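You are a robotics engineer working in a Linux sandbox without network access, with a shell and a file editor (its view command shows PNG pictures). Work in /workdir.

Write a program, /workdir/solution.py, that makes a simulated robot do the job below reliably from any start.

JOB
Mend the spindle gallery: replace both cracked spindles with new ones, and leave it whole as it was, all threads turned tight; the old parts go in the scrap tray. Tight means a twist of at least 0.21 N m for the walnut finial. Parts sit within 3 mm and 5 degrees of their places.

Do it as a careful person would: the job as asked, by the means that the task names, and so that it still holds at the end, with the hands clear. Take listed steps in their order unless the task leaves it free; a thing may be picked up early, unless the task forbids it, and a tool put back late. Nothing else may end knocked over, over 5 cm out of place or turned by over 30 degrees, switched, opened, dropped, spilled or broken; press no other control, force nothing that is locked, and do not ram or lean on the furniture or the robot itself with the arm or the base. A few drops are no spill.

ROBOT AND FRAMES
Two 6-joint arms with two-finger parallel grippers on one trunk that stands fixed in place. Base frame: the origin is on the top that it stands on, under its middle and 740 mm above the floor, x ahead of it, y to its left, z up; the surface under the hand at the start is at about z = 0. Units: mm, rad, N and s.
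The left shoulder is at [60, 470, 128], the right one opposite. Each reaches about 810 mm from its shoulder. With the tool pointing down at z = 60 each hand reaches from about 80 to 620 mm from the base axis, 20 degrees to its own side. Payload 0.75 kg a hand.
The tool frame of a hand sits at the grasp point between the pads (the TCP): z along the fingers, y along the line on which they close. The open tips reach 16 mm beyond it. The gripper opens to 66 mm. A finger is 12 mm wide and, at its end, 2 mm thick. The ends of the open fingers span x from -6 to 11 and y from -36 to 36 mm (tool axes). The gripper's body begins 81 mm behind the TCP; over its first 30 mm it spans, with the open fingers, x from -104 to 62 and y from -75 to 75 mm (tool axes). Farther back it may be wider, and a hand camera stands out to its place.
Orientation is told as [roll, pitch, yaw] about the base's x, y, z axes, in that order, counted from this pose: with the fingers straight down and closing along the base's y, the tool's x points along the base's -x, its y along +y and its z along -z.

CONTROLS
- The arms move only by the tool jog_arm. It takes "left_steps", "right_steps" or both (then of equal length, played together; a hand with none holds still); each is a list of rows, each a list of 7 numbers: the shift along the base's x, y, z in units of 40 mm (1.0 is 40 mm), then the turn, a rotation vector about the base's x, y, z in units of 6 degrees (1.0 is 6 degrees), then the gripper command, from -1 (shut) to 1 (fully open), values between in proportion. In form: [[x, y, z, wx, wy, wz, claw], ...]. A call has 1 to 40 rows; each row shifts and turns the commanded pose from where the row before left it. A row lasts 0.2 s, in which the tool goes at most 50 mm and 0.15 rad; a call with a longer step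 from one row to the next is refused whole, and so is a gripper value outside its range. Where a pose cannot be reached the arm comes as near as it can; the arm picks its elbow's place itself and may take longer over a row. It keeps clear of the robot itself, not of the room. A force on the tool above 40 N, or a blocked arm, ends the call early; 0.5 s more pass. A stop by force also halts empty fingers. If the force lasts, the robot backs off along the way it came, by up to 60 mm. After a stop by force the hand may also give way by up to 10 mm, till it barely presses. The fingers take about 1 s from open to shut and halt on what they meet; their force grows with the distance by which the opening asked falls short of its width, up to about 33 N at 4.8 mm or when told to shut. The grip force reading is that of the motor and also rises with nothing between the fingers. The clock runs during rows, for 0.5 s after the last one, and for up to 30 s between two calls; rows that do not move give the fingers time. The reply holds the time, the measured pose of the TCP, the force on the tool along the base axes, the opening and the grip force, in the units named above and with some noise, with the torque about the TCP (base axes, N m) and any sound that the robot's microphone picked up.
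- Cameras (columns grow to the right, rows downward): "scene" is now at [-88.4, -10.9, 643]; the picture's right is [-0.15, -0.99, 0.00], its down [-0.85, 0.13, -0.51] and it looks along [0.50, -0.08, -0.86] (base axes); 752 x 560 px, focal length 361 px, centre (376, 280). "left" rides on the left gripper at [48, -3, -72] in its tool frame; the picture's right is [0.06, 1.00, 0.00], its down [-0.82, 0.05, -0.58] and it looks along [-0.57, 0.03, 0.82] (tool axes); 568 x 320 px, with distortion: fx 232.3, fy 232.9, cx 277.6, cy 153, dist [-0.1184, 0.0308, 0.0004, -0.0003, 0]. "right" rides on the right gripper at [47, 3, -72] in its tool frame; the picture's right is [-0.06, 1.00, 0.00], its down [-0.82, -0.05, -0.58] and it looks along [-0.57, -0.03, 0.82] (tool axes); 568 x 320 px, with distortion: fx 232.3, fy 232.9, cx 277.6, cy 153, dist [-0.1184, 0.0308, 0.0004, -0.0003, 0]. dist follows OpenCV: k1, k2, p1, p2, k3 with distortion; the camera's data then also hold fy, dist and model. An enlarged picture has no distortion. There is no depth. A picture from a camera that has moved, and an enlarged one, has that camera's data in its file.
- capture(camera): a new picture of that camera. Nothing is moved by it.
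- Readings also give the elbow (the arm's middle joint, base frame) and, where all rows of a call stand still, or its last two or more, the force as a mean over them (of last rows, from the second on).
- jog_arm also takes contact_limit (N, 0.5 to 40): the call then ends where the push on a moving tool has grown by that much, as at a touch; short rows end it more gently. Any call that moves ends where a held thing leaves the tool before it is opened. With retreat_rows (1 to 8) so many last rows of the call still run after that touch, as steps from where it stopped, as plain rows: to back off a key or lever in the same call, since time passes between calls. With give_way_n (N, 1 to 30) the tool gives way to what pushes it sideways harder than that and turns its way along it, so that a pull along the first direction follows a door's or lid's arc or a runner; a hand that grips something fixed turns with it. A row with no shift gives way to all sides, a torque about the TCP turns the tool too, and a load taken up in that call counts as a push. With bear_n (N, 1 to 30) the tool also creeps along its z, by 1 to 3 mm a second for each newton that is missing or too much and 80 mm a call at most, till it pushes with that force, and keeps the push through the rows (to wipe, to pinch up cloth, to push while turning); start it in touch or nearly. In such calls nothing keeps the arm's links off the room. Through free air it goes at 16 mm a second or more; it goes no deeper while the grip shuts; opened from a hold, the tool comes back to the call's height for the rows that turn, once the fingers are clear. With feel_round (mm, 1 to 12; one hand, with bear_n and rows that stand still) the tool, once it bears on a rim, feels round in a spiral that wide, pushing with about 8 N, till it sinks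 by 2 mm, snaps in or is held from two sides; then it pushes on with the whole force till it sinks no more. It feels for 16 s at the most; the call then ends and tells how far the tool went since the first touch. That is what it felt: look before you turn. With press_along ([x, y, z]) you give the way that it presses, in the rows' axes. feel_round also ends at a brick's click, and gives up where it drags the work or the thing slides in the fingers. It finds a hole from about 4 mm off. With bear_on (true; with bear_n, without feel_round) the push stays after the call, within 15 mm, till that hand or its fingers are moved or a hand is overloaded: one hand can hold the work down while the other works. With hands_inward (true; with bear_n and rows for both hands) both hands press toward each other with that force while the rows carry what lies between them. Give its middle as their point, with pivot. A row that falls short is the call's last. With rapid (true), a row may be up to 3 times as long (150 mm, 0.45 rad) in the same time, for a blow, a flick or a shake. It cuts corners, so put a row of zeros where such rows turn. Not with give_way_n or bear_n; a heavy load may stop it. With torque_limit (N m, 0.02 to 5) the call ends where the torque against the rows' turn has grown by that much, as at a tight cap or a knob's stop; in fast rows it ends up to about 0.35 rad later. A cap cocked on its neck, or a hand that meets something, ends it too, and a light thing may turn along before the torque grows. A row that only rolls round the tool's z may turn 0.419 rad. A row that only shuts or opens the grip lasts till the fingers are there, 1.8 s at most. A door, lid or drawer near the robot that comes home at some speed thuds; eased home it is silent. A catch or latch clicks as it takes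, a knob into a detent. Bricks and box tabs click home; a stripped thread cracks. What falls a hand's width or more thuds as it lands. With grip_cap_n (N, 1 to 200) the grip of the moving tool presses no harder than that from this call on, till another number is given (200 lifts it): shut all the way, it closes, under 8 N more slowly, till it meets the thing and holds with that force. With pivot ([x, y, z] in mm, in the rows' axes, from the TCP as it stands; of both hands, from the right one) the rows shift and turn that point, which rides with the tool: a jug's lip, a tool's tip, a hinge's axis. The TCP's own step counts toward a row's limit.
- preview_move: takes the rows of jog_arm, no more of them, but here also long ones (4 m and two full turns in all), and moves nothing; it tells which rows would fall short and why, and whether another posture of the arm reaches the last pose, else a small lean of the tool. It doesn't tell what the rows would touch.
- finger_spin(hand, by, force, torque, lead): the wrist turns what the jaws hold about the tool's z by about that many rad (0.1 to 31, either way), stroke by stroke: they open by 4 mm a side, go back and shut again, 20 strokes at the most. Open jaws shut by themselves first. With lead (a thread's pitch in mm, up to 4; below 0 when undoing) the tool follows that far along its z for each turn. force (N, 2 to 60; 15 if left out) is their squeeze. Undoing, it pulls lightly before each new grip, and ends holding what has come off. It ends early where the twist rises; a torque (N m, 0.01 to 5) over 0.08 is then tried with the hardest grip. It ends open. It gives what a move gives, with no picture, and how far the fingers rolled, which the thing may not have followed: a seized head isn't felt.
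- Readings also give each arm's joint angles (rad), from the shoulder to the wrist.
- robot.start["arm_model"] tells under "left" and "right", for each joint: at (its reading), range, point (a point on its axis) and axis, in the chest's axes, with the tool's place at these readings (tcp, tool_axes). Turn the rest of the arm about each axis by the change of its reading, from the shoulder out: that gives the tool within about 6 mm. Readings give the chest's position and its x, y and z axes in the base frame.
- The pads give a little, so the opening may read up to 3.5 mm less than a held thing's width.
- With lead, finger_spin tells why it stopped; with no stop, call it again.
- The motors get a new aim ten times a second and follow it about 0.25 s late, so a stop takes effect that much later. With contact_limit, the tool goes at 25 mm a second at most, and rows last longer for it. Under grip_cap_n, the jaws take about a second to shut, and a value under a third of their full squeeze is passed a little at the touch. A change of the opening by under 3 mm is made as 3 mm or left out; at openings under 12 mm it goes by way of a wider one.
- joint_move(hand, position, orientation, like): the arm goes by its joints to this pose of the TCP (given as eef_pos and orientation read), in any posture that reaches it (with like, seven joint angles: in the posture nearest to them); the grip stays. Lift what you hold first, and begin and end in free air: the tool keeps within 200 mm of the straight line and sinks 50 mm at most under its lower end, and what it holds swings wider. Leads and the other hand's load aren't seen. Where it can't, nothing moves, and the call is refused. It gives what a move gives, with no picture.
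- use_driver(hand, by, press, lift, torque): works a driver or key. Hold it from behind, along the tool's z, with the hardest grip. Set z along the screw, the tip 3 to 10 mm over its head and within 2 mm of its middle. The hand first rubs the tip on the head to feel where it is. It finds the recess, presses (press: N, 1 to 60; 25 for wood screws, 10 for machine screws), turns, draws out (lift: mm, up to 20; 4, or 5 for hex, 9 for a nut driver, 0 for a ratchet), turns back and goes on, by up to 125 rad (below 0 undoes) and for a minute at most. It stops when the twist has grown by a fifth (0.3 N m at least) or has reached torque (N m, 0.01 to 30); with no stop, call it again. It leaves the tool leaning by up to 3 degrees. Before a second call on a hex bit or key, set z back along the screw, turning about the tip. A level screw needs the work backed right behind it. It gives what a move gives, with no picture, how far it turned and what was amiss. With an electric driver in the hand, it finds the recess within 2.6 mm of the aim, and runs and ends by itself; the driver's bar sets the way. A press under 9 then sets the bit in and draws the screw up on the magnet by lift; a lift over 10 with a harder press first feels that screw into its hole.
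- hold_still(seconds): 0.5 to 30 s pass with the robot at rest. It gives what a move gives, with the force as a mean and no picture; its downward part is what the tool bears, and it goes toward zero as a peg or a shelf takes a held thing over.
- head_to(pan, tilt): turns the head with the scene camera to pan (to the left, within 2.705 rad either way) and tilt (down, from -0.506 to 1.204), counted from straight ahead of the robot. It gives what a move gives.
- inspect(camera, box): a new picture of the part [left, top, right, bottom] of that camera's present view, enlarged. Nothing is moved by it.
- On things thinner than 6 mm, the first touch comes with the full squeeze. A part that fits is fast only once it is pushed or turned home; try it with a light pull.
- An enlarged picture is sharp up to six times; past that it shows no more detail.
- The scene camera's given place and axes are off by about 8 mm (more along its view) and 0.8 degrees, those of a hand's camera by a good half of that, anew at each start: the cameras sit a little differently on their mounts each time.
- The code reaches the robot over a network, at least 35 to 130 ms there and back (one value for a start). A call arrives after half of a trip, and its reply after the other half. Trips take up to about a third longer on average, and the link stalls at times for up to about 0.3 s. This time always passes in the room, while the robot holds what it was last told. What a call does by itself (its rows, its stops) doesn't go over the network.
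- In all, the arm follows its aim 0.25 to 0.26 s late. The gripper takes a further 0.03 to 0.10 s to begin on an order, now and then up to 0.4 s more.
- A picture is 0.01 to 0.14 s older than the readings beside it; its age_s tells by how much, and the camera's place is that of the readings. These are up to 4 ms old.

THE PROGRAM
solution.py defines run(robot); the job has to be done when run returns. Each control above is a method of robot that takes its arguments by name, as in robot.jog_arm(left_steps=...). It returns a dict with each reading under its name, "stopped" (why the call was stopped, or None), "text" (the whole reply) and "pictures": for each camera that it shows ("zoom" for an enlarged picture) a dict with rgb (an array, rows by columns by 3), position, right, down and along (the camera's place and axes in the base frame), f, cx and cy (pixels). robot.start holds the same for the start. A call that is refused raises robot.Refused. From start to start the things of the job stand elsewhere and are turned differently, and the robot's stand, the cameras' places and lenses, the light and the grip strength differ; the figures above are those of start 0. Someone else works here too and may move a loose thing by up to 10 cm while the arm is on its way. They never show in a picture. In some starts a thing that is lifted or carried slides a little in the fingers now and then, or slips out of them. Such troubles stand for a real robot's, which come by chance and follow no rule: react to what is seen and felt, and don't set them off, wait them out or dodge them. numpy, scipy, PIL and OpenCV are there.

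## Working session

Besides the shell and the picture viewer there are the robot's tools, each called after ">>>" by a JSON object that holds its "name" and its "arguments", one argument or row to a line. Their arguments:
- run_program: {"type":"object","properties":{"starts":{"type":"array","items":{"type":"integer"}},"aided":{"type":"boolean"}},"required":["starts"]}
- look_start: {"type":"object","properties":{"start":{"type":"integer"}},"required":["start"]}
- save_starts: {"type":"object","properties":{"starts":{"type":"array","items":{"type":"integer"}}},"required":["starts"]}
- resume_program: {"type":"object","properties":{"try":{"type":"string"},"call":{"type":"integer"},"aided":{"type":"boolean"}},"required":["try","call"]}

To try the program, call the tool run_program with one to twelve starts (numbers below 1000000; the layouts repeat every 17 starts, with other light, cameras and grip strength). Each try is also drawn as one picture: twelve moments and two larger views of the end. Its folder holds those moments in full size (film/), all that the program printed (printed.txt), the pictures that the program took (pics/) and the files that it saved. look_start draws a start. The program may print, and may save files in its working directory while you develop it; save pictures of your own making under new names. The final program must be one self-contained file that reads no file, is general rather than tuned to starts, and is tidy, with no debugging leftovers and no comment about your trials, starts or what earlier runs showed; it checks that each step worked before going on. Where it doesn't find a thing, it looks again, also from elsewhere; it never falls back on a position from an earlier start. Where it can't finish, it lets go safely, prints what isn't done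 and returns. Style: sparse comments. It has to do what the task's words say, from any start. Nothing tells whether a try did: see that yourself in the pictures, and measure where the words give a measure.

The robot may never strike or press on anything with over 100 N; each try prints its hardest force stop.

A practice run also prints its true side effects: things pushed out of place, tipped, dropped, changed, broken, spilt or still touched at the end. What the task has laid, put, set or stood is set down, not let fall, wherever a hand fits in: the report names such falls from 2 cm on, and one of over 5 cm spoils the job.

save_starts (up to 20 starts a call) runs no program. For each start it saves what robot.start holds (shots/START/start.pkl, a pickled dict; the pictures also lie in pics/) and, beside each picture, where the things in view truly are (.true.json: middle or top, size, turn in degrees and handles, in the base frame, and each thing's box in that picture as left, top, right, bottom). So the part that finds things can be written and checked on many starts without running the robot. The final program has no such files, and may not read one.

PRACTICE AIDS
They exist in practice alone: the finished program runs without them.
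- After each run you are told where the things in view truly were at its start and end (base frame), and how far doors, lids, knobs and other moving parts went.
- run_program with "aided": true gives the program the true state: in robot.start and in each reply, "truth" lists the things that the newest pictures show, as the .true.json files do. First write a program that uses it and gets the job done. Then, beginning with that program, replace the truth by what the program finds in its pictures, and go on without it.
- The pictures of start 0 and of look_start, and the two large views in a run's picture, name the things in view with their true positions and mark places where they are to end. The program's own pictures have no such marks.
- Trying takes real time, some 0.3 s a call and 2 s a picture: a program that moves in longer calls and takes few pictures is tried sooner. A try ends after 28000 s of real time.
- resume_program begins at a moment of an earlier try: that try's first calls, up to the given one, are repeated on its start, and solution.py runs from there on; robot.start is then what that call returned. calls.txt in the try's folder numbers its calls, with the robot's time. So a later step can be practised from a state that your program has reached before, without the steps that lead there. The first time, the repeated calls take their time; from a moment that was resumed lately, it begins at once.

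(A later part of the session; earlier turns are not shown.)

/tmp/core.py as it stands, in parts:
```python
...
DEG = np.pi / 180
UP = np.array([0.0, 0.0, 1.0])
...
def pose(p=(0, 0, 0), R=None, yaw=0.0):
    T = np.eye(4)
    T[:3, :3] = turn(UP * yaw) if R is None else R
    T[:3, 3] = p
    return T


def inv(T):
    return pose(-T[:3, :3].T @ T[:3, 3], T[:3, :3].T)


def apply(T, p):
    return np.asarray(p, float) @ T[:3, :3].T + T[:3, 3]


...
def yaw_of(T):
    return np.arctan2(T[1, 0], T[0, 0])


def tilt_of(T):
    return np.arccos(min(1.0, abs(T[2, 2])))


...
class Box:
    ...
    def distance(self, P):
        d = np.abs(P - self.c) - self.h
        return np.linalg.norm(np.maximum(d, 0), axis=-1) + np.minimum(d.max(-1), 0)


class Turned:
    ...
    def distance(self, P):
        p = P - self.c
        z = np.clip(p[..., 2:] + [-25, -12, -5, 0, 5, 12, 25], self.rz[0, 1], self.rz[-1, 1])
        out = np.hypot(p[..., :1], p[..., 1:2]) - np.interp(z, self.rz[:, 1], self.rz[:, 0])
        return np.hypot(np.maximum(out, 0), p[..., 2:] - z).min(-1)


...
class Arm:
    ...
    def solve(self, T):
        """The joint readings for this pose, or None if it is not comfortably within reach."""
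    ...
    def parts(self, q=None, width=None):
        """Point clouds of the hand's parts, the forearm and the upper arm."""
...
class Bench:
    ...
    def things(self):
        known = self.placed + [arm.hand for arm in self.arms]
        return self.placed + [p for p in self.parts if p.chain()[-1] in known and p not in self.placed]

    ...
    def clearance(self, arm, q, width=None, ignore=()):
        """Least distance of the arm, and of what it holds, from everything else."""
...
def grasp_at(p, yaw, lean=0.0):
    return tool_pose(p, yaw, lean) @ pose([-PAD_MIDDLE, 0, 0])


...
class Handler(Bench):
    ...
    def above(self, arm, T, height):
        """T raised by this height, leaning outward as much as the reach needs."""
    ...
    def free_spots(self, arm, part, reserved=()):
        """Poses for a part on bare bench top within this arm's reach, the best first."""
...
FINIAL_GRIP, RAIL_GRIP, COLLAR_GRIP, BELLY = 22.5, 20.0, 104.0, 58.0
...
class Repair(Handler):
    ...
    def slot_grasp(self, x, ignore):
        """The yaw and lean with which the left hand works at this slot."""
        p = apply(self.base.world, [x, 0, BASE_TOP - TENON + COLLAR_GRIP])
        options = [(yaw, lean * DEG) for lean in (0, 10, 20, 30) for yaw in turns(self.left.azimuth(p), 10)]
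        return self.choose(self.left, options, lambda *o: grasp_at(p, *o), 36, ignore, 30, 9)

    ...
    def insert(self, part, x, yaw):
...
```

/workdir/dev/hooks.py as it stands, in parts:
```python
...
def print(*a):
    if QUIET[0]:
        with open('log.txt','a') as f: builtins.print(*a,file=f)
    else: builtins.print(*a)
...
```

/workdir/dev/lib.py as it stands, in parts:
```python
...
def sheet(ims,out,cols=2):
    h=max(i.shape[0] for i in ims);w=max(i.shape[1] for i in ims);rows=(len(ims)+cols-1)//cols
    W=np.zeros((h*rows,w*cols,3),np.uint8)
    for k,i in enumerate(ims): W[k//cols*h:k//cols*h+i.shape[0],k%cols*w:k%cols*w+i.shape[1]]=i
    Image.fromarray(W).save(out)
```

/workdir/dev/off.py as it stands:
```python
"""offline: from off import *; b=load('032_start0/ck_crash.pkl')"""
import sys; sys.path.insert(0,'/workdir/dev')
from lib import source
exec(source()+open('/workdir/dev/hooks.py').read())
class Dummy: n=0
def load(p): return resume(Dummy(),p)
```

>>> {"name": "run_program", "arguments": {
  "starts": [5,6,7,8,9,10,11,12,13,14,15,16]
}}

```text
start 5: the program ran to its end; ended at 18 s after 7 calls; force stops 0; side effects: none; picture: runs/039_start5/film.png
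truly, at the start (base frame, mm): oak rail base middle [353.0, 62.0, 77.0], turned -54.0 degrees; oak spindle middle [278.0, 163.0, 78.0], turned -54.0 degrees; oak spindle middle [276.0, 348.0, 70.0], turned -94.0 degrees; oak spindle middle [328.0, 96.0, 78.0], turned -54.0 degrees; oak spindle middle [273.0, 298.0, 70.0], turned -94.0 degrees; oak spindle middle [403.0, -5.0, 78.0], turned -54.0 degrees; oak spindle middle [428.0, -39.0, 78.0], turned -54.0 degrees; oak handrail middle [353.0, 62.0, 135.0], turned -54.0 degrees; walnut finial middle [353.0, 62.0, 161.0], turned -54.0 degrees; cracked spindle middle [303.0, 130.0, 78.0], turned -54.0 degrees; cracked spindle middle [378.0, 28.0, 78.0], turned -54.0 degrees; scrap tray top [218.0, -299.0, 4.0], turned -106.0 degrees; spindle holder middle [343.0, 318.0, 11.0], turned -94.0 degrees; scrap tray middle [218.0, -299.0, 15.0], turned -106.0 degrees; leaflet middle [614.0, 58.0, 133.0], turned -89.0 degrees
truly, at the end (base frame, mm): oak rail base middle [353.0, 62.0, 77.0], turned -54.0 degrees; oak spindle middle [278.0, 163.0, 78.0], turned -54.0 degrees; oak spindle middle [276.0, 348.0, 70.0], turned -94.0 degrees; oak spindle middle [328.0, 96.0, 78.0], turned -54.0 degrees; oak spindle middle [273.0, 298.0, 70.0], turned -94.0 degrees; oak spindle middle [403.0, -5.0, 78.0], turned -54.0 degrees; oak spindle middle [428.0, -39.0, 78.0], turned -54.0 degrees; oak handrail middle [353.0, 62.0, 135.0], turned -54.0 degrees; walnut finial middle [353.0, 62.0, 161.0], turned -54.0 degrees; cracked spindle middle [303.0, 130.0, 78.0], turned -54.0 degrees; cracked spindle middle [378.0, 28.0, 78.0], turned -54.0 degrees; scrap tray top [218.0, -299.0, 4.0], turned -106.0 degrees; spindle holder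 middle [343.0, 318.0, 11.0], turned -94.0 degrees; walnut brace middle [333.0, 575.0, 18.0], turned -90.0 degrees; walnut brace middle [295.0, 575.0, 18.0], turned -90.0 degrees; walnut brace middle [371.0, 575.0, 18.0], turned -90.0 degrees
[('gall', 347.0, 63.0), ('hold', 333.0, 318.0), ('scra', 217.0, -299.0), ('leaf', 606.0, 63.0)] [(-69.0, -25.0), (-69.0, 25.0)]

start 6: the program ran to its end; ended at 16 s after 7 calls; force stops 0; side effects: none; picture: runs/039_start6/film.png
truly, at the start (base frame, mm): oak rail base middle [241.0, -19.0, 77.0], turned -57.0 degrees; oak spindle middle [172.0, 87.0, 78.0], turned -57.0 degrees; oak spindle middle [164.0, 265.0, 70.0], turned -67.0 degrees; oak spindle middle [218.0, 16.0, 78.0], turned -57.0 degrees; oak spindle middle [184.0, 219.0, 70.0], turned -67.0 degrees; oak spindle middle [287.0, -89.0, 78.0], turned -57.0 degrees; oak spindle middle [311.0, -124.0, 78.0], turned -57.0 degrees; oak handrail middle [241.0, -19.0, 135.0], turned -57.0 degrees; walnut finial middle [241.0, -19.0, 161.0], turned -57.0 degrees; cracked spindle middle [195.0, 51.0, 78.0], turned -57.0 degrees; cracked spindle middle [264.0, -54.0, 78.0], turned -57.0 degrees; scrap tray top [215.0, -306.0, 4.0], turned -79.0 degrees; spindle holder middle [237.0, 270.0, 11.0], turned -67.0 degrees; leaflet middle [575.0, 121.0, 133.0], turned -102.0 degrees; scrap tray middle [215.0, -306.0, 15.0], turned -79.0 degrees
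truly, at the end (base frame, mm): oak rail base middle [241.0, -19.0, 77.0], turned -57.0 degrees; oak spindle middle [172.0, 87.0, 78.0], turned -57.0 degrees; oak spindle middle [164.0, 265.0, 70.0], turned -67.0 degrees; oak spindle middle [218.0, 16.0, 78.0], turned -57.0 degrees; oak spindle middle [184.0, 219.0, 70.0], turned -67.0 degrees; oak spindle middle [287.0, -89.0, 78.0], turned -57.0 degrees; oak spindle middle [311.0, -124.0, 78.0], turned -57.0 degrees; oak handrail middle [241.0, -19.0, 135.0], turned -57.0 degrees; walnut finial middle [241.0, -19.0, 161.0], turned -57.0 degrees; cracked spindle middle [195.0, 51.0, 78.0], turned -57.0 degrees; cracked spindle middle [264.0, -54.0, 78.0], turned -57.0 degrees; scrap tray top [215.0, -306.0, 4.0], turned -79.0 degrees; walnut brace middle [333.0, 575.0, 18.0], turned -90.0 degrees; walnut brace middle [295.0, 575.0, 18.0], turned -90.0 degrees; walnut brace middle [371.0, 575.0, 18.0], turned -90.0 degrees; walnut brace middle [257.0, 575.0, 18.0], turned -90.0 degrees
[('gall', 243.0, -8.0), ('hold', 237.0, 281.0), ('scra', 218.0, -294.0), ('leaf', 574.0, 136.0)] [(-69.0, -25.0), (-69.0, 25.0)]

start 7: the program ran to its end; ended at 17 s after 7 calls; force stops 0; side effects: none; picture: runs/039_start7/film.png
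truly, at the start (base frame, mm): oak rail base middle [375.0, 41.0, 77.0], turned -120.0 degrees; oak spindle middle [437.0, 150.0, 78.0], turned -120.0 degrees; oak spindle middle [197.0, 309.0, 70.0], turned -54.0 degrees; oak spindle middle [396.0, 77.0, 78.0], turned -120.0 degrees; oak spindle middle [227.0, 269.0, 70.0], turned -54.0 degrees; oak spindle middle [333.0, -32.0, 78.0], turned -120.0 degrees; oak spindle middle [313.0, -69.0, 78.0], turned -120.0 degrees; oak handrail middle [375.0, 41.0, 135.0], turned -120.0 degrees; walnut finial middle [375.0, 41.0, 161.0], turned -120.0 degrees; cracked spindle middle [416.0, 114.0, 78.0], turned -120.0 degrees; cracked spindle middle [354.0, 4.0, 78.0], turned -120.0 degrees; scrap tray top [291.0, -245.0, 4.0], turned 53.0 degrees; spindle holder middle [268.0, 330.0, 11.0], turned -54.0 degrees; scrap tray middle [291.0, -245.0, 15.0], turned 53.0 degrees; leaflet middle [617.0, 8.0, 133.0], turned -87.0 degrees
truly, at the end (base frame, mm): oak rail base middle [375.0, 41.0, 77.0], turned -120.0 degrees; oak spindle middle [437.0, 150.0, 78.0], turned -120.0 degrees; oak spindle middle [197.0, 309.0, 70.0], turned -54.0 degrees; oak spindle middle [396.0, 77.0, 78.0], turned -120.0 degrees; oak spindle middle [227.0, 269.0, 70.0], turned -54.0 degrees; oak spindle middle [333.0, -32.0, 78.0], turned -120.0 degrees; oak spindle middle [313.0, -69.0, 78.0], turned -120.0 degrees; oak handrail middle [375.0, 41.0, 135.0], turned -120.0 degrees; walnut finial middle [375.0, 41.0, 161.0], turned -120.0 degrees; cracked spindle middle [416.0, 114.0, 78.0], turned -120.0 degrees; cracked spindle middle [354.0, 4.0, 78.0], turned -120.0 degrees; scrap tray top [291.0, -245.0, 4.0], turned 53.0 degrees; spindle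 holder middle [268.0, 330.0, 11.0], turned -54.0 degrees; walnut brace middle [333.0, 575.0, 18.0], turned -90.0 degrees; walnut brace middle [295.0, 575.0, 18.0], turned -90.0 degrees; walnut brace middle [371.0, 575.0, 18.0], turned -90.0 degrees
[('gall', 379.0, 49.0), ('hold', 270.0, 336.0), ('scra', 297.0, -237.0), ('leaf', 619.0, 17.0)] [(-69.0, 25.0), (-69.0, -25.0)]

start 8: the program ran to its end; ended at 19 s after 7 calls; force stops 0; side effects: none; picture: runs/039_start8/film.png
truly, at the start (base frame, mm): oak rail base middle [305.0, 18.0, 77.0], turned -107.0 degrees; oak spindle middle [343.0, 138.0, 78.0], turned -107.0 degrees; oak spindle middle [337.0, 361.0, 70.0], turned -122.0 degrees; oak spindle middle [318.0, 58.0, 78.0], turned -107.0 degrees; oak spindle middle [311.0, 318.0, 70.0], turned -122.0 degrees; oak spindle middle [280.0, -62.0, 78.0], turned -107.0 degrees; oak spindle middle [268.0, -102.0, 78.0], turned -107.0 degrees; oak handrail middle [305.0, 18.0, 135.0], turned -107.0 degrees; walnut finial middle [305.0, 18.0, 161.0], turned -107.0 degrees; cracked spindle middle [330.0, 98.0, 78.0], turned -107.0 degrees; cracked spindle middle [293.0, -22.0, 78.0], turned -107.0 degrees; scrap tray top [317.0, -309.0, 4.0], turned -116.0 degrees; spindle holder middle [382.0, 303.0, 11.0], turned -122.0 degrees; scrap tray middle [317.0, -309.0, 15.0], turned -116.0 degrees; leaflet middle [626.0, -54.0, 133.0], turned -89.0 degrees
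truly, at the end (base frame, mm): oak rail base middle [305.0, 18.0, 77.0], turned -107.0 degrees; oak spindle middle [343.0, 138.0, 78.0], turned -107.0 degrees; oak spindle middle [337.0, 361.0, 70.0], turned -122.0 degrees; oak spindle middle [318.0, 58.0, 78.0], turned -107.0 degrees; oak spindle middle [311.0, 318.0, 70.0], turned -122.0 degrees; oak spindle middle [280.0, -62.0, 78.0], turned -107.0 degrees; oak spindle middle [268.0, -102.0, 78.0], turned -107.0 degrees; oak handrail middle [305.0, 18.0, 135.0], turned -107.0 degrees; walnut finial middle [305.0, 18.0, 161.0], turned -107.0 degrees; cracked spindle middle [330.0, 98.0, 78.0], turned -107.0 degrees; cracked spindle middle [293.0, -22.0, 78.0], turned -107.0 degrees; scrap tray top [317.0, -309.0, 4.0], turned -116.0 degrees; scrap tray middle [317.0, -309.0, 15.0], turned -116.0 degrees; walnut brace middle [333.0, 575.0, 18.0], turned -90.0 degrees; walnut brace middle [295.0, 575.0, 18.0], turned -90.0 degrees; walnut brace middle [371.0, 575.0, 18.0], turned -90.0 degrees
[('gall', 280.0, 31.0), ('hold', 357.0, 316.0), ('scra', 290.0, -295.0), ('leaf', 597.0, -43.0)] [(-69.0, 25.0), (-69.0, -25.0)]

start 9: the program ran to its end; ended at 21 s after 7 calls; force stops 0; side effects: none; picture: runs/039_start9/film.png
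truly, at the start (base frame, mm): oak rail base middle [322.0, -38.0, 77.0], turned -50.0 degrees; oak spindle middle [241.0, 59.0, 78.0], turned -50.0 degrees; oak spindle middle [242.0, 259.0, 70.0], turned -107.0 degrees; oak spindle middle [295.0, -5.0, 78.0], turned -50.0 degrees; oak spindle middle [227.0, 212.0, 70.0], turned -107.0 degrees; oak spindle middle [376.0, -102.0, 78.0], turned -50.0 degrees; oak spindle middle [402.0, -135.0, 78.0], turned -50.0 degrees; oak handrail middle [322.0, -38.0, 135.0], turned -50.0 degrees; walnut finial middle [322.0, -38.0, 161.0], turned -50.0 degrees; cracked spindle middle [268.0, 27.0, 78.0], turned -50.0 degrees; cracked spindle middle [349.0, -70.0, 78.0], turned -50.0 degrees; scrap tray top [218.0, -316.0, 4.0], turned -123.0 degrees; spindle holder middle [300.0, 215.0, 11.0], turned -107.0 degrees; scrap tray middle [218.0, -316.0, 15.0], turned -123.0 degrees; leaflet middle [612.0, -28.0, 133.0], turned -95.0 degrees
truly, at the end (base frame, mm): oak rail base middle [322.0, -38.0, 77.0], turned -50.0 degrees; oak spindle middle [241.0, 59.0, 78.0], turned -50.0 degrees; oak spindle middle [242.0, 259.0, 70.0], turned -107.0 degrees; oak spindle middle [295.0, -5.0, 78.0], turned -50.0 degrees; oak spindle middle [227.0, 212.0, 70.0], turned -107.0 degrees; oak spindle middle [376.0, -102.0, 78.0], turned -50.0 degrees; oak spindle middle [402.0, -135.0, 78.0], turned -50.0 degrees; oak handrail middle [322.0, -38.0, 135.0], turned -50.0 degrees; walnut finial middle [322.0, -38.0, 161.0], turned -50.0 degrees; cracked spindle middle [268.0, 27.0, 78.0], turned -50.0 degrees; cracked spindle middle [349.0, -70.0, 78.0], turned -50.0 degrees; scrap tray top [218.0, -316.0, 4.0], turned -123.0 degrees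; walnut brace middle [333.0, 475.0, 18.0], turned -90.0 degrees; walnut brace middle [295.0, 475.0, 18.0], turned -90.0 degrees; walnut brace middle [371.0, 475.0, 18.0], turned -90.0 degrees; walnut brace middle [257.0, 475.0, 18.0], turned -90.0 degrees
[('gall', 322.0, -39.0), ('hold', 302.0, 214.0), ('scra', 215.0, -315.0), ('leaf', 609.0, -30.0)] [(-69.0, 25.0), (-69.0, -25.0)]

start 10: the program ran to its end; ended at 23 s after 7 calls; force stops 0; side effects: none; picture: runs/039_start10/film.png
truly, at the start (base frame, mm): oak rail base middle [278.0, -22.0, 77.0], turned -111.0 degrees; oak spindle middle [322.0, 96.0, 78.0], turned -111.0 degrees; oak spindle middle [130.0, 240.0, 70.0], turned -76.0 degrees; oak spindle middle [293.0, 18.0, 78.0], turned -111.0 degrees; oak spindle middle [142.0, 191.0, 70.0], turned -76.0 degrees; oak spindle middle [249.0, -100.0, 78.0], turned -111.0 degrees; oak spindle middle [234.0, -140.0, 78.0], turned -111.0 degrees; oak handrail middle [278.0, -22.0, 135.0], turned -111.0 degrees; walnut finial middle [278.0, -22.0, 161.0], turned -111.0 degrees; cracked spindle middle [308.0, 57.0, 78.0], turned -111.0 degrees; cracked spindle middle [264.0, -61.0, 78.0], turned -111.0 degrees; scrap tray top [194.0, -283.0, 4.0], turned -106.0 degrees; spindle holder middle [203.0, 233.0, 11.0], turned -76.0 degrees; leaflet middle [502.0, 106.0, 133.0], turned -93.0 degrees; scrap tray middle [194.0, -283.0, 15.0], turned -106.0 degrees
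truly, at the end (base frame, mm): oak rail base middle [278.0, -22.0, 77.0], turned -111.0 degrees; oak spindle middle [322.0, 96.0, 78.0], turned -111.0 degrees; oak spindle middle [130.0, 240.0, 70.0], turned -76.0 degrees; oak spindle middle [293.0, 18.0, 78.0], turned -111.0 degrees; oak spindle middle [142.0, 191.0, 70.0], turned -76.0 degrees; oak spindle middle [249.0, -100.0, 78.0], turned -111.0 degrees; oak spindle middle [234.0, -140.0, 78.0], turned -111.0 degrees; oak handrail middle [278.0, -22.0, 135.0], turned -111.0 degrees; walnut finial middle [278.0, -22.0, 161.0], turned -111.0 degrees; cracked spindle middle [308.0, 57.0, 78.0], turned -111.0 degrees; cracked spindle middle [264.0, -61.0, 78.0], turned -111.0 degrees; scrap tray top [194.0, -283.0, 4.0], turned -106.0 degrees; walnut brace middle [333.0, 575.0, 18.0], turned -90.0 degrees; walnut brace middle [295.0, 575.0, 18.0], turned -90.0 degrees; walnut brace middle [371.0, 575.0, 18.0], turned -90.0 degrees; walnut brace middle [257.0, 575.0, 18.0], turned -90.0 degrees
[('gall', 277.0, -19.0), ('hold', 199.0, 234.0), ('scra', 195.0, -279.0), ('leaf', 497.0, 110.0)] [(-69.0, -25.0), (-69.0, 25.0)]

start 11: the program ran to its end; ended at 22 s after 7 calls; force stops 0; side effects: none; picture: runs/039_start11/film.png
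truly, at the start (base frame, mm): oak rail base middle [193.0, -35.0, 77.0], turned -110.0 degrees; oak spindle middle [237.0, 83.0, 78.0], turned -110.0 degrees; oak spindle middle [215.0, 290.0, 70.0], turned -54.0 degrees; oak spindle middle [208.0, 4.0, 78.0], turned -110.0 degrees; oak spindle middle [244.0, 249.0, 70.0], turned -54.0 degrees; oak spindle middle [164.0, -114.0, 78.0], turned -110.0 degrees; oak spindle middle [149.0, -153.0, 78.0], turned -110.0 degrees; oak handrail middle [193.0, -35.0, 135.0], turned -110.0 degrees; walnut finial middle [193.0, -35.0, 161.0], turned -110.0 degrees; cracked spindle middle [222.0, 44.0, 78.0], turned -110.0 degrees; cracked spindle middle [178.0, -74.0, 78.0], turned -110.0 degrees; scrap tray top [283.0, -315.0, 4.0], turned -57.0 degrees; spindle holder middle [285.0, 310.0, 11.0], turned -54.0 degrees; leaflet middle [550.0, 91.0, 133.0], turned -99.0 degrees; scrap tray middle [283.0, -315.0, 15.0], turned -57.0 degrees
truly, at the end (base frame, mm): oak rail base middle [193.0, -35.0, 77.0], turned -110.0 degrees; oak spindle middle [237.0, 83.0, 78.0], turned -110.0 degrees; oak spindle middle [215.0, 290.0, 70.0], turned -54.0 degrees; oak spindle middle [208.0, 4.0, 78.0], turned -110.0 degrees; oak spindle middle [244.0, 249.0, 70.0], turned -54.0 degrees; oak spindle middle [164.0, -114.0, 78.0], turned -110.0 degrees; oak spindle middle [149.0, -153.0, 78.0], turned -110.0 degrees; oak handrail middle [193.0, -35.0, 135.0], turned -110.0 degrees; walnut finial middle [193.0, -35.0, 161.0], turned -110.0 degrees; cracked spindle middle [222.0, 44.0, 78.0], turned -110.0 degrees; cracked spindle middle [178.0, -74.0, 78.0], turned -110.0 degrees; scrap tray top [283.0, -315.0, 4.0], turned -57.0 degrees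; scrap tray middle [283.0, -315.0, 15.0], turned -57.0 degrees; spindle holder middle [285.0, 310.0, 11.0], turned -54.0 degrees; walnut brace middle [321.0, 575.0, 18.0], turned -90.0 degrees; walnut brace middle [283.0, 575.0, 18.0], turned -90.0 degrees
[('gall', 194.0, -42.0), ('hold', 289.0, 302.0), ('scra', 282.0, -322.0), ('leaf', 550.0, 82.0)] [(-69.0, 25.0), (-69.0, -25.0)]

start 12: the program ran to its end; ended at 10 s after 7 calls; force stops 0; side effects: none; picture: runs/039_start12/film.png
truly, at the start (base frame, mm): oak rail base middle [352.0, 71.0, 77.0], turned -135.0 degrees; oak spindle middle [441.0, 160.0, 78.0], turned -135.0 degrees; oak spindle middle [186.0, 379.0, 70.0], turned -123.0 degrees; oak spindle middle [381.0, 101.0, 78.0], turned -135.0 degrees; oak spindle middle [159.0, 337.0, 70.0], turned -123.0 degrees; oak spindle middle [292.0, 12.0, 78.0], turned -135.0 degrees; oak spindle middle [263.0, -18.0, 78.0], turned -135.0 degrees; oak handrail middle [352.0, 71.0, 135.0], turned -135.0 degrees; walnut finial middle [352.0, 71.0, 161.0], turned -135.0 degrees; cracked spindle middle [411.0, 130.0, 78.0], turned -135.0 degrees; cracked spindle middle [322.0, 41.0, 78.0], turned -135.0 degrees; scrap tray top [155.0, -196.0, 4.0], turned -59.0 degrees; spindle holder middle [230.0, 320.0, 11.0], turned -123.0 degrees; walnut brace middle [333.0, 575.0, 18.0], turned -90.0 degrees; walnut brace middle [371.0, 575.0, 18.0], turned -90.0 degrees; walnut brace middle [295.0, 575.0, 18.0], turned -90.0 degrees
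truly, at the end (base frame, mm): oak rail base middle [352.0, 71.0, 77.0], turned -135.0 degrees; oak spindle middle [441.0, 160.0, 78.0], turned -135.0 degrees; oak spindle middle [186.0, 379.0, 70.0], turned -123.0 degrees; oak spindle middle [381.0, 101.0, 78.0], turned -135.0 degrees; oak spindle middle [159.0, 337.0, 70.0], turned -123.0 degrees; oak spindle middle [292.0, 12.0, 78.0], turned -135.0 degrees; oak spindle middle [263.0, -18.0, 78.0], turned -135.0 degrees; oak handrail middle [352.0, 71.0, 135.0], turned -135.0 degrees; walnut finial middle [352.0, 71.0, 161.0], turned -135.0 degrees; cracked spindle middle [411.0, 130.0, 78.0], turned -135.0 degrees; cracked spindle middle [322.0, 41.0, 78.0], turned -135.0 degrees; scrap tray top [155.0, -196.0, 4.0], turned -59.0 degrees; walnut brace middle [333.0, 575.0, 18.0], turned -90.0 degrees; walnut brace middle [295.0, 575.0, 18.0], turned -90.0 degrees; spindle holder middle [230.0, 320.0, 11.0], turned -123.0 degrees; walnut brace middle [371.0, 575.0, 18.0], turned -90.0 degrees
[('gall', 359.0, 70.0), ('hold', 237.0, 318.0), ('scra', 163.0, -198.0), ('leaf', 627.0, 116.0)] [(-69.0, 25.0), (-69.0, -25.0)]

start 13: the program ran to its end; ended at 10 s after 7 calls; force stops 0; side effects: none; picture: runs/039_start13/film.png
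truly, at the start (base frame, mm): oak rail base middle [236.0, 65.0, 77.0], turned -162.0 degrees; oak spindle middle [356.0, 103.0, 78.0], turned -162.0 degrees; oak spindle middle [319.0, 358.0, 70.0], turned -107.0 degrees; oak spindle middle [276.0, 77.0, 78.0], turned -162.0 degrees; oak spindle middle [305.0, 310.0, 70.0], turned -107.0 degrees; oak spindle middle [116.0, 26.0, 78.0], turned -162.0 degrees; oak handrail middle [236.0, 65.0, 135.0], turned -162.0 degrees; walnut finial middle [236.0, 65.0, 161.0], turned -162.0 degrees; cracked spindle middle [316.0, 90.0, 78.0], turned -162.0 degrees; scrap tray top [268.0, -332.0, 4.0], turned -72.0 degrees; spindle holder middle [378.0, 314.0, 11.0], turned -107.0 degrees; scrap tray middle [268.0, -332.0, 15.0], turned -72.0 degrees; walnut brace middle [295.0, 575.0, 18.0], turned -90.0 degrees; walnut brace middle [333.0, 575.0, 18.0], turned -90.0 degrees; walnut brace middle [257.0, 575.0, 18.0], turned -90.0 degrees; walnut brace middle [371.0, 575.0, 18.0], turned -90.0 degrees
truly, at the end (base frame, mm): oak rail base middle [236.0, 65.0, 77.0], turned -162.0 degrees; oak spindle middle [356.0, 103.0, 78.0], turned -162.0 degrees; oak spindle middle [319.0, 358.0, 70.0], turned -107.0 degrees; oak spindle middle [276.0, 77.0, 78.0], turned -162.0 degrees; oak spindle middle [305.0, 310.0, 70.0], turned -107.0 degrees; oak spindle middle [116.0, 26.0, 78.0], turned -162.0 degrees; oak handrail middle [236.0, 65.0, 135.0], turned -162.0 degrees; walnut finial middle [236.0, 65.0, 161.0], turned -162.0 degrees; cracked spindle middle [316.0, 90.0, 78.0], turned -162.0 degrees; scrap tray top [268.0, -332.0, 4.0], turned -72.0 degrees; scrap tray middle [268.0, -332.0, 15.0], turned -72.0 degrees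; walnut brace middle [333.0, 575.0, 18.0], turned -90.0 degrees; walnut brace middle [295.0, 575.0, 18.0], turned -90.0 degrees; spindle holder middle [378.0, 314.0, 11.0], turned -107.0 degrees; walnut brace middle [371.0, 575.0, 18.0], turned -90.0 degrees; walnut brace middle [257.0, 575.0, 18.0], turned -90.0 degrees
[('gall', 224.0, 71.0), ('hold', 363.0, 323.0), ('scra', 260.0, -325.0), ('leaf', 522.0, 11.0)] [(-69.0, -25.0), (-69.0, 25.0)]

start 14: the program ran to its end; ended at 11 s after 7 calls; force stops 0; side effects: none; picture: runs/039_start14/film.png
truly, at the start (base frame, mm): oak rail base middle [185.0, 26.0, 77.0], turned -61.0 degrees; oak spindle middle [124.0, 136.0, 78.0], turned -61.0 degrees; oak spindle middle [230.0, 367.0, 70.0], turned -119.0 degrees; oak spindle middle [165.0, 63.0, 78.0], turned -61.0 degrees; oak spindle middle [205.0, 324.0, 70.0], turned -119.0 degrees; oak spindle middle [226.0, -47.0, 78.0], turned -61.0 degrees; oak spindle middle [247.0, -84.0, 78.0], turned -61.0 degrees; oak handrail middle [185.0, 26.0, 135.0], turned -61.0 degrees; walnut finial middle [185.0, 26.0, 161.0], turned -61.0 degrees; cracked spindle middle [145.0, 100.0, 78.0], turned -61.0 degrees; cracked spindle middle [206.0, -10.0, 78.0], turned -61.0 degrees; scrap tray top [303.0, -334.0, 4.0], turned -98.0 degrees; spindle holder middle [278.0, 312.0, 11.0], turned -119.0 degrees; scrap tray middle [303.0, -334.0, 15.0], turned -98.0 degrees; leaflet middle [560.0, -13.0, 133.0], turned -79.0 degrees
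truly, at the end (base frame, mm): oak rail base middle [185.0, 26.0, 77.0], turned -61.0 degrees; oak spindle middle [124.0, 136.0, 78.0], turned -61.0 degrees; oak spindle middle [230.0, 367.0, 70.0], turned -119.0 degrees; oak spindle middle [165.0, 63.0, 78.0], turned -61.0 degrees; oak spindle middle [205.0, 324.0, 70.0], turned -119.0 degrees; oak spindle middle [226.0, -47.0, 78.0], turned -61.0 degrees; oak spindle middle [247.0, -84.0, 78.0], turned -61.0 degrees; oak handrail middle [185.0, 26.0, 135.0], turned -61.0 degrees; walnut finial middle [185.0, 26.0, 161.0], turned -61.0 degrees; cracked spindle middle [145.0, 100.0, 78.0], turned -61.0 degrees; cracked spindle middle [206.0, -10.0, 78.0], turned -61.0 degrees; scrap tray top [303.0, -334.0, 4.0], turned -98.0 degrees; scrap tray middle [303.0, -334.0, 15.0], turned -98.0 degrees; spindle holder middle [278.0, 312.0, 11.0], turned -119.0 degrees; walnut brace middle [333.0, 575.0, 18.0], turned -90.0 degrees; walnut brace middle [295.0, 575.0, 18.0], turned -90.0 degrees
[('gall', 179.0, 26.0), ('hold', 270.0, 312.0), ('scra', 297.0, -333.0), ('leaf', 552.0, -12.0)] [(-69.0, 25.0), (-69.0, -25.0)]

start 15: the program ran to its end; ended at 18 s after 7 calls; force stops 0; side effects: none; picture: runs/039_start15/film.png
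truly, at the start (base frame, mm): oak rail base middle [418.0, 9.0, 77.0], turned -71.0 degrees; oak spindle middle [377.0, 129.0, 78.0], turned -71.0 degrees; oak spindle middle [186.0, 267.0, 70.0], turned -62.0 degrees; oak spindle middle [404.0, 49.0, 78.0], turned -71.0 degrees; oak spindle middle [209.0, 222.0, 70.0], turned -62.0 degrees; oak spindle middle [445.0, -70.0, 78.0], turned -71.0 degrees; oak spindle middle [459.0, -110.0, 78.0], turned -71.0 degrees; oak handrail middle [418.0, 9.0, 135.0], turned -71.0 degrees; walnut finial middle [418.0, 9.0, 161.0], turned -71.0 degrees; cracked spindle middle [391.0, 89.0, 78.0], turned -71.0 degrees; cracked spindle middle [431.0, -30.0, 78.0], turned -71.0 degrees; scrap tray top [349.0, -312.0, 4.0], turned -76.0 degrees; spindle holder middle [259.0, 277.0, 11.0], turned -62.0 degrees; scrap tray middle [349.0, -312.0, 15.0], turned -76.0 degrees; leaflet middle [632.0, 58.0, 133.0], turned -89.0 degrees
truly, at the end (base frame, mm): oak rail base middle [418.0, 9.0, 77.0], turned -71.0 degrees; oak spindle middle [377.0, 129.0, 78.0], turned -71.0 degrees; oak spindle middle [186.0, 267.0, 70.0], turned -62.0 degrees; oak spindle middle [404.0, 49.0, 78.0], turned -71.0 degrees; oak spindle middle [209.0, 222.0, 70.0], turned -62.0 degrees; oak spindle middle [445.0, -70.0, 78.0], turned -71.0 degrees; oak spindle middle [459.0, -110.0, 78.0], turned -71.0 degrees; oak handrail middle [418.0, 9.0, 135.0], turned -71.0 degrees; walnut finial middle [418.0, 9.0, 161.0], turned -71.0 degrees; cracked spindle middle [391.0, 89.0, 78.0], turned -71.0 degrees; cracked spindle middle [431.0, -30.0, 78.0], turned -71.0 degrees; scrap tray top [349.0, -312.0, 4.0], turned -76.0 degrees; scrap tray middle [349.0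, -312.0, 15.0], turned -76.0 degrees; walnut brace middle [333.0, 575.0, 18.0], turned -90.0 degrees; walnut brace middle [295.0, 575.0, 18.0], turned -90.0 degrees; walnut brace middle [371.0, 575.0, 18.0], turned -90.0 degrees
[('gall', 420.0, 16.0), ('hold', 258.0, 281.0), ('scra', 352.0, -306.0), ('leaf', 631.0, 67.0)] [(-69.0, -25.0), (-69.0, 25.0)]

start 16: the program ran to its end; ended at 19 s after 7 calls; force stops 0; side effects: none; picture: runs/039_start16/film.png
truly, at the start (base frame, mm): oak rail base middle [198.0, 6.0, 77.0], turned -62.0 degrees; oak spindle middle [138.0, 117.0, 78.0], turned -62.0 degrees; oak spindle middle [248.0, 274.0, 70.0], turned -98.0 degrees; oak spindle middle [178.0, 43.0, 78.0], turned -62.0 degrees; oak spindle middle [241.0, 225.0, 70.0], turned -98.0 degrees; oak spindle middle [237.0, -68.0, 78.0], turned -62.0 degrees; oak spindle middle [257.0, -105.0, 78.0], turned -62.0 degrees; oak handrail middle [198.0, 6.0, 135.0], turned -62.0 degrees; walnut finial middle [198.0, 6.0, 161.0], turned -62.0 degrees; cracked spindle middle [158.0, 80.0, 78.0], turned -62.0 degrees; cracked spindle middle [218.0, -31.0, 78.0], turned -62.0 degrees; scrap tray top [221.0, -312.0, 4.0], turned -113.0 degrees; spindle holder middle [313.0, 240.0, 11.0], turned -98.0 degrees; scrap tray middle [221.0, -312.0, 15.0], turned -113.0 degrees; leaflet middle [579.0, -8.0, 133.0], turned -88.0 degrees
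truly, at the end (base frame, mm): oak rail base middle [198.0, 6.0, 77.0], turned -62.0 degrees; oak spindle middle [138.0, 117.0, 78.0], turned -62.0 degrees; oak spindle middle [248.0, 274.0, 70.0], turned -98.0 degrees; oak spindle middle [178.0, 43.0, 78.0], turned -62.0 degrees; oak spindle middle [241.0, 225.0, 70.0], turned -98.0 degrees; oak spindle middle [237.0, -68.0, 78.0], turned -62.0 degrees; oak spindle middle [257.0, -105.0, 78.0], turned -62.0 degrees; oak handrail middle [198.0, 6.0, 135.0], turned -62.0 degrees; walnut finial middle [198.0, 6.0, 161.0], turned -62.0 degrees; cracked spindle middle [158.0, 80.0, 78.0], turned -62.0 degrees; cracked spindle middle [218.0, -31.0, 78.0], turned -62.0 degrees; scrap tray top [221.0, -312.0, 4.0], turned -113.0 degrees; walnut brace middle [333.0, 575.0, 18.0], turned -90.0 degrees; walnut brace middle [295.0, 575.0, 18.0], turned -90.0 degrees; walnut brace middle [371.0, 575.0, 18.0], turned -90.0 degrees; walnut brace middle [257.0, 575.0, 18.0], turned -90.0 degrees
[('gall', 195.0, 6.0), ('hold', 308.0, 241.0), ('scra', 220.0, -310.0), ('leaf', 575.0, -4.0)] [(-69.0, -25.0), (-69.0, 25.0)]
```

```bash
cd /workdir/dev && cat > /tmp/t.py <<'E'
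import sys; sys.path.insert(0,'/workdir/dev')
from off import *
b=load('038_start1/ck_crash.pkl'); self=b; arm=b.left
old=b.spindles[42.0]; g=b.slot_grasp(42.0,[old]); G=grasp_at(apply(old.world,UP*COLLAR_GRIP),*g)
for T in (G,b.above(arm,G,65)):
    q=arm.solve(T); print(T[:3,3],tilt_of(T)/DEG,q,arm.q,b.clearance(arm,q,36,[old]),b.clearance(arm,q))
for s in np.linspace(0,1,11):
    qq=arm.q+s*(q-arm.q); print(round(s,1),round(b.clearance(arm,qq)),[(i,t.name,round(t.distance(P).min())) for i,P in enumerate(arm.parts(qq)) for t in b.things() if t.distance(P).min()<20])
b=load('038_start0/ck_crash.pkl'); arm=b.right; part=b.rail
for sp in b.free_spots(arm,part): print(sp[:2,3],round(yaw_of(sp)/DEG),[(None if (q:=arm.solve(sp@pose(yaw=k*np.pi)@inv(part.T))) is None else (round(q[5],1),round(b.clearance(arm,q,55,[part])))) for k in (0,1)],end='; ')
E
python3 /tmp/t.py
```

```text
[300.51 -77.55 124.86] 19.999999999999993 [ 1.08  0.75  0.81  0.25  1.34 -0.8 ] [ 0.16 -0.29  1.63 -0.    1.79 -0.05] 7.473594325283261 7.473594325283261
[300.51 -77.55 189.86] 22.382312070840232 [ 1.08  0.73  0.63  0.25  1.48 -0.77] [ 0.16 -0.29  1.63 -0.    1.79 -0.05] 7.741502004437251 7.741502004437251
0.0 35 []
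0.1 35 []
0.2 35 []
0.3 33 []
0.4 30 []
0.5 25 []
0.6 20 [(8, 'stand', 20)]
0.7 13 [(8, 'stand', 13)]
0.8 5 [(8, 'stand', 5)]
0.9 0 [(8, 'stand', 0)]
1.0 8 [(8, 'stand', 8)]Traceback (most recent call last):
  File "/tmp/t.py", line 10, in <module>
    for sp in b.free_spots(arm,part): print(sp[:2,3],round(yaw_of(sp)/DEG),[(None if (q:=arm.solve(sp@pose(yaw=k*np.pi)@inv(part.T))) is None else (round(q[5],1),round(b.clearance(arm,q,55,[part])))) for k in (0,1)],end='; ')
                                      ~~~~~^^^^^^^^^^^^^^^^^^^^^^^^^^^^^^^^^^^^^^^^^^^^^^^^^^^^^^^^^^^^^^^^^^^^^^^^^^^^^^^^^^^^^^^^^^^^^^^^^^^^^^^^^^^^^^^^^^^^^^^^^^^^^^^^^^^^^^^^^^^^^^^^^^^^^^^^^^^^^^^^^^^^^^^^^^^^^^^^^^^^^^
TypeError: print() got an unexpected keyword argument 'end'
```

```bash
cd /workdir/dev && cat > /tmp/t.py <<'E'
import sys; sys.path.insert(0,'/workdir/dev')
from off import *
b=load('038_start0/ck_crash.pkl'); arm=b.right; part=b.rail
print([(sp[:2,3].tolist(),round(yaw_of(sp)/DEG),[(None if (q:=arm.solve(sp@pose(yaw=k*np.pi)@inv(part.T))) is None else (float(round(q[5],1)),round(b.clearance(arm,q,55,[part])))) for k in (0,1)]) for sp in b.free_spots(arm,part)][:12])
ims=[]
for s in (7,9,12,13,15,14):
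    b=load('039_start%d/ck_survey.pkl'%s); im=b.plain.rgb.copy(); im=(im*(0.45+0.55*b.bare[...,None])).astype(np.uint8); ims.append(cv2.resize(im,None,fx=.7,fy=.7))
from lib import sheet
sheet(ims,'/tmp/a.png',3)
E
python3 /tmp/t.py
```

```text
[([70.0, -170.0], 40, [None, None]), ([80.0, -150.0], 0, [None, None]), ([70.0, -170.0], 50, [None, None]), ([70.0, -180.0], 40, [None, None]), ([80.0, -160.0], 10, [None, None]), ([80.0, -160.0], 0, [None, None]), ([70.0, -160.0], 20, [None, None]), ([70.0, -170.0], 30, [None, None]), ([70.0, -170.0], 20, [None, None]), ([80.0, -170.0], 20, [None, None]), ([90.0, -150.0], 0, [None, None]), ([90.0, -160.0], 170, [None, None])]
```

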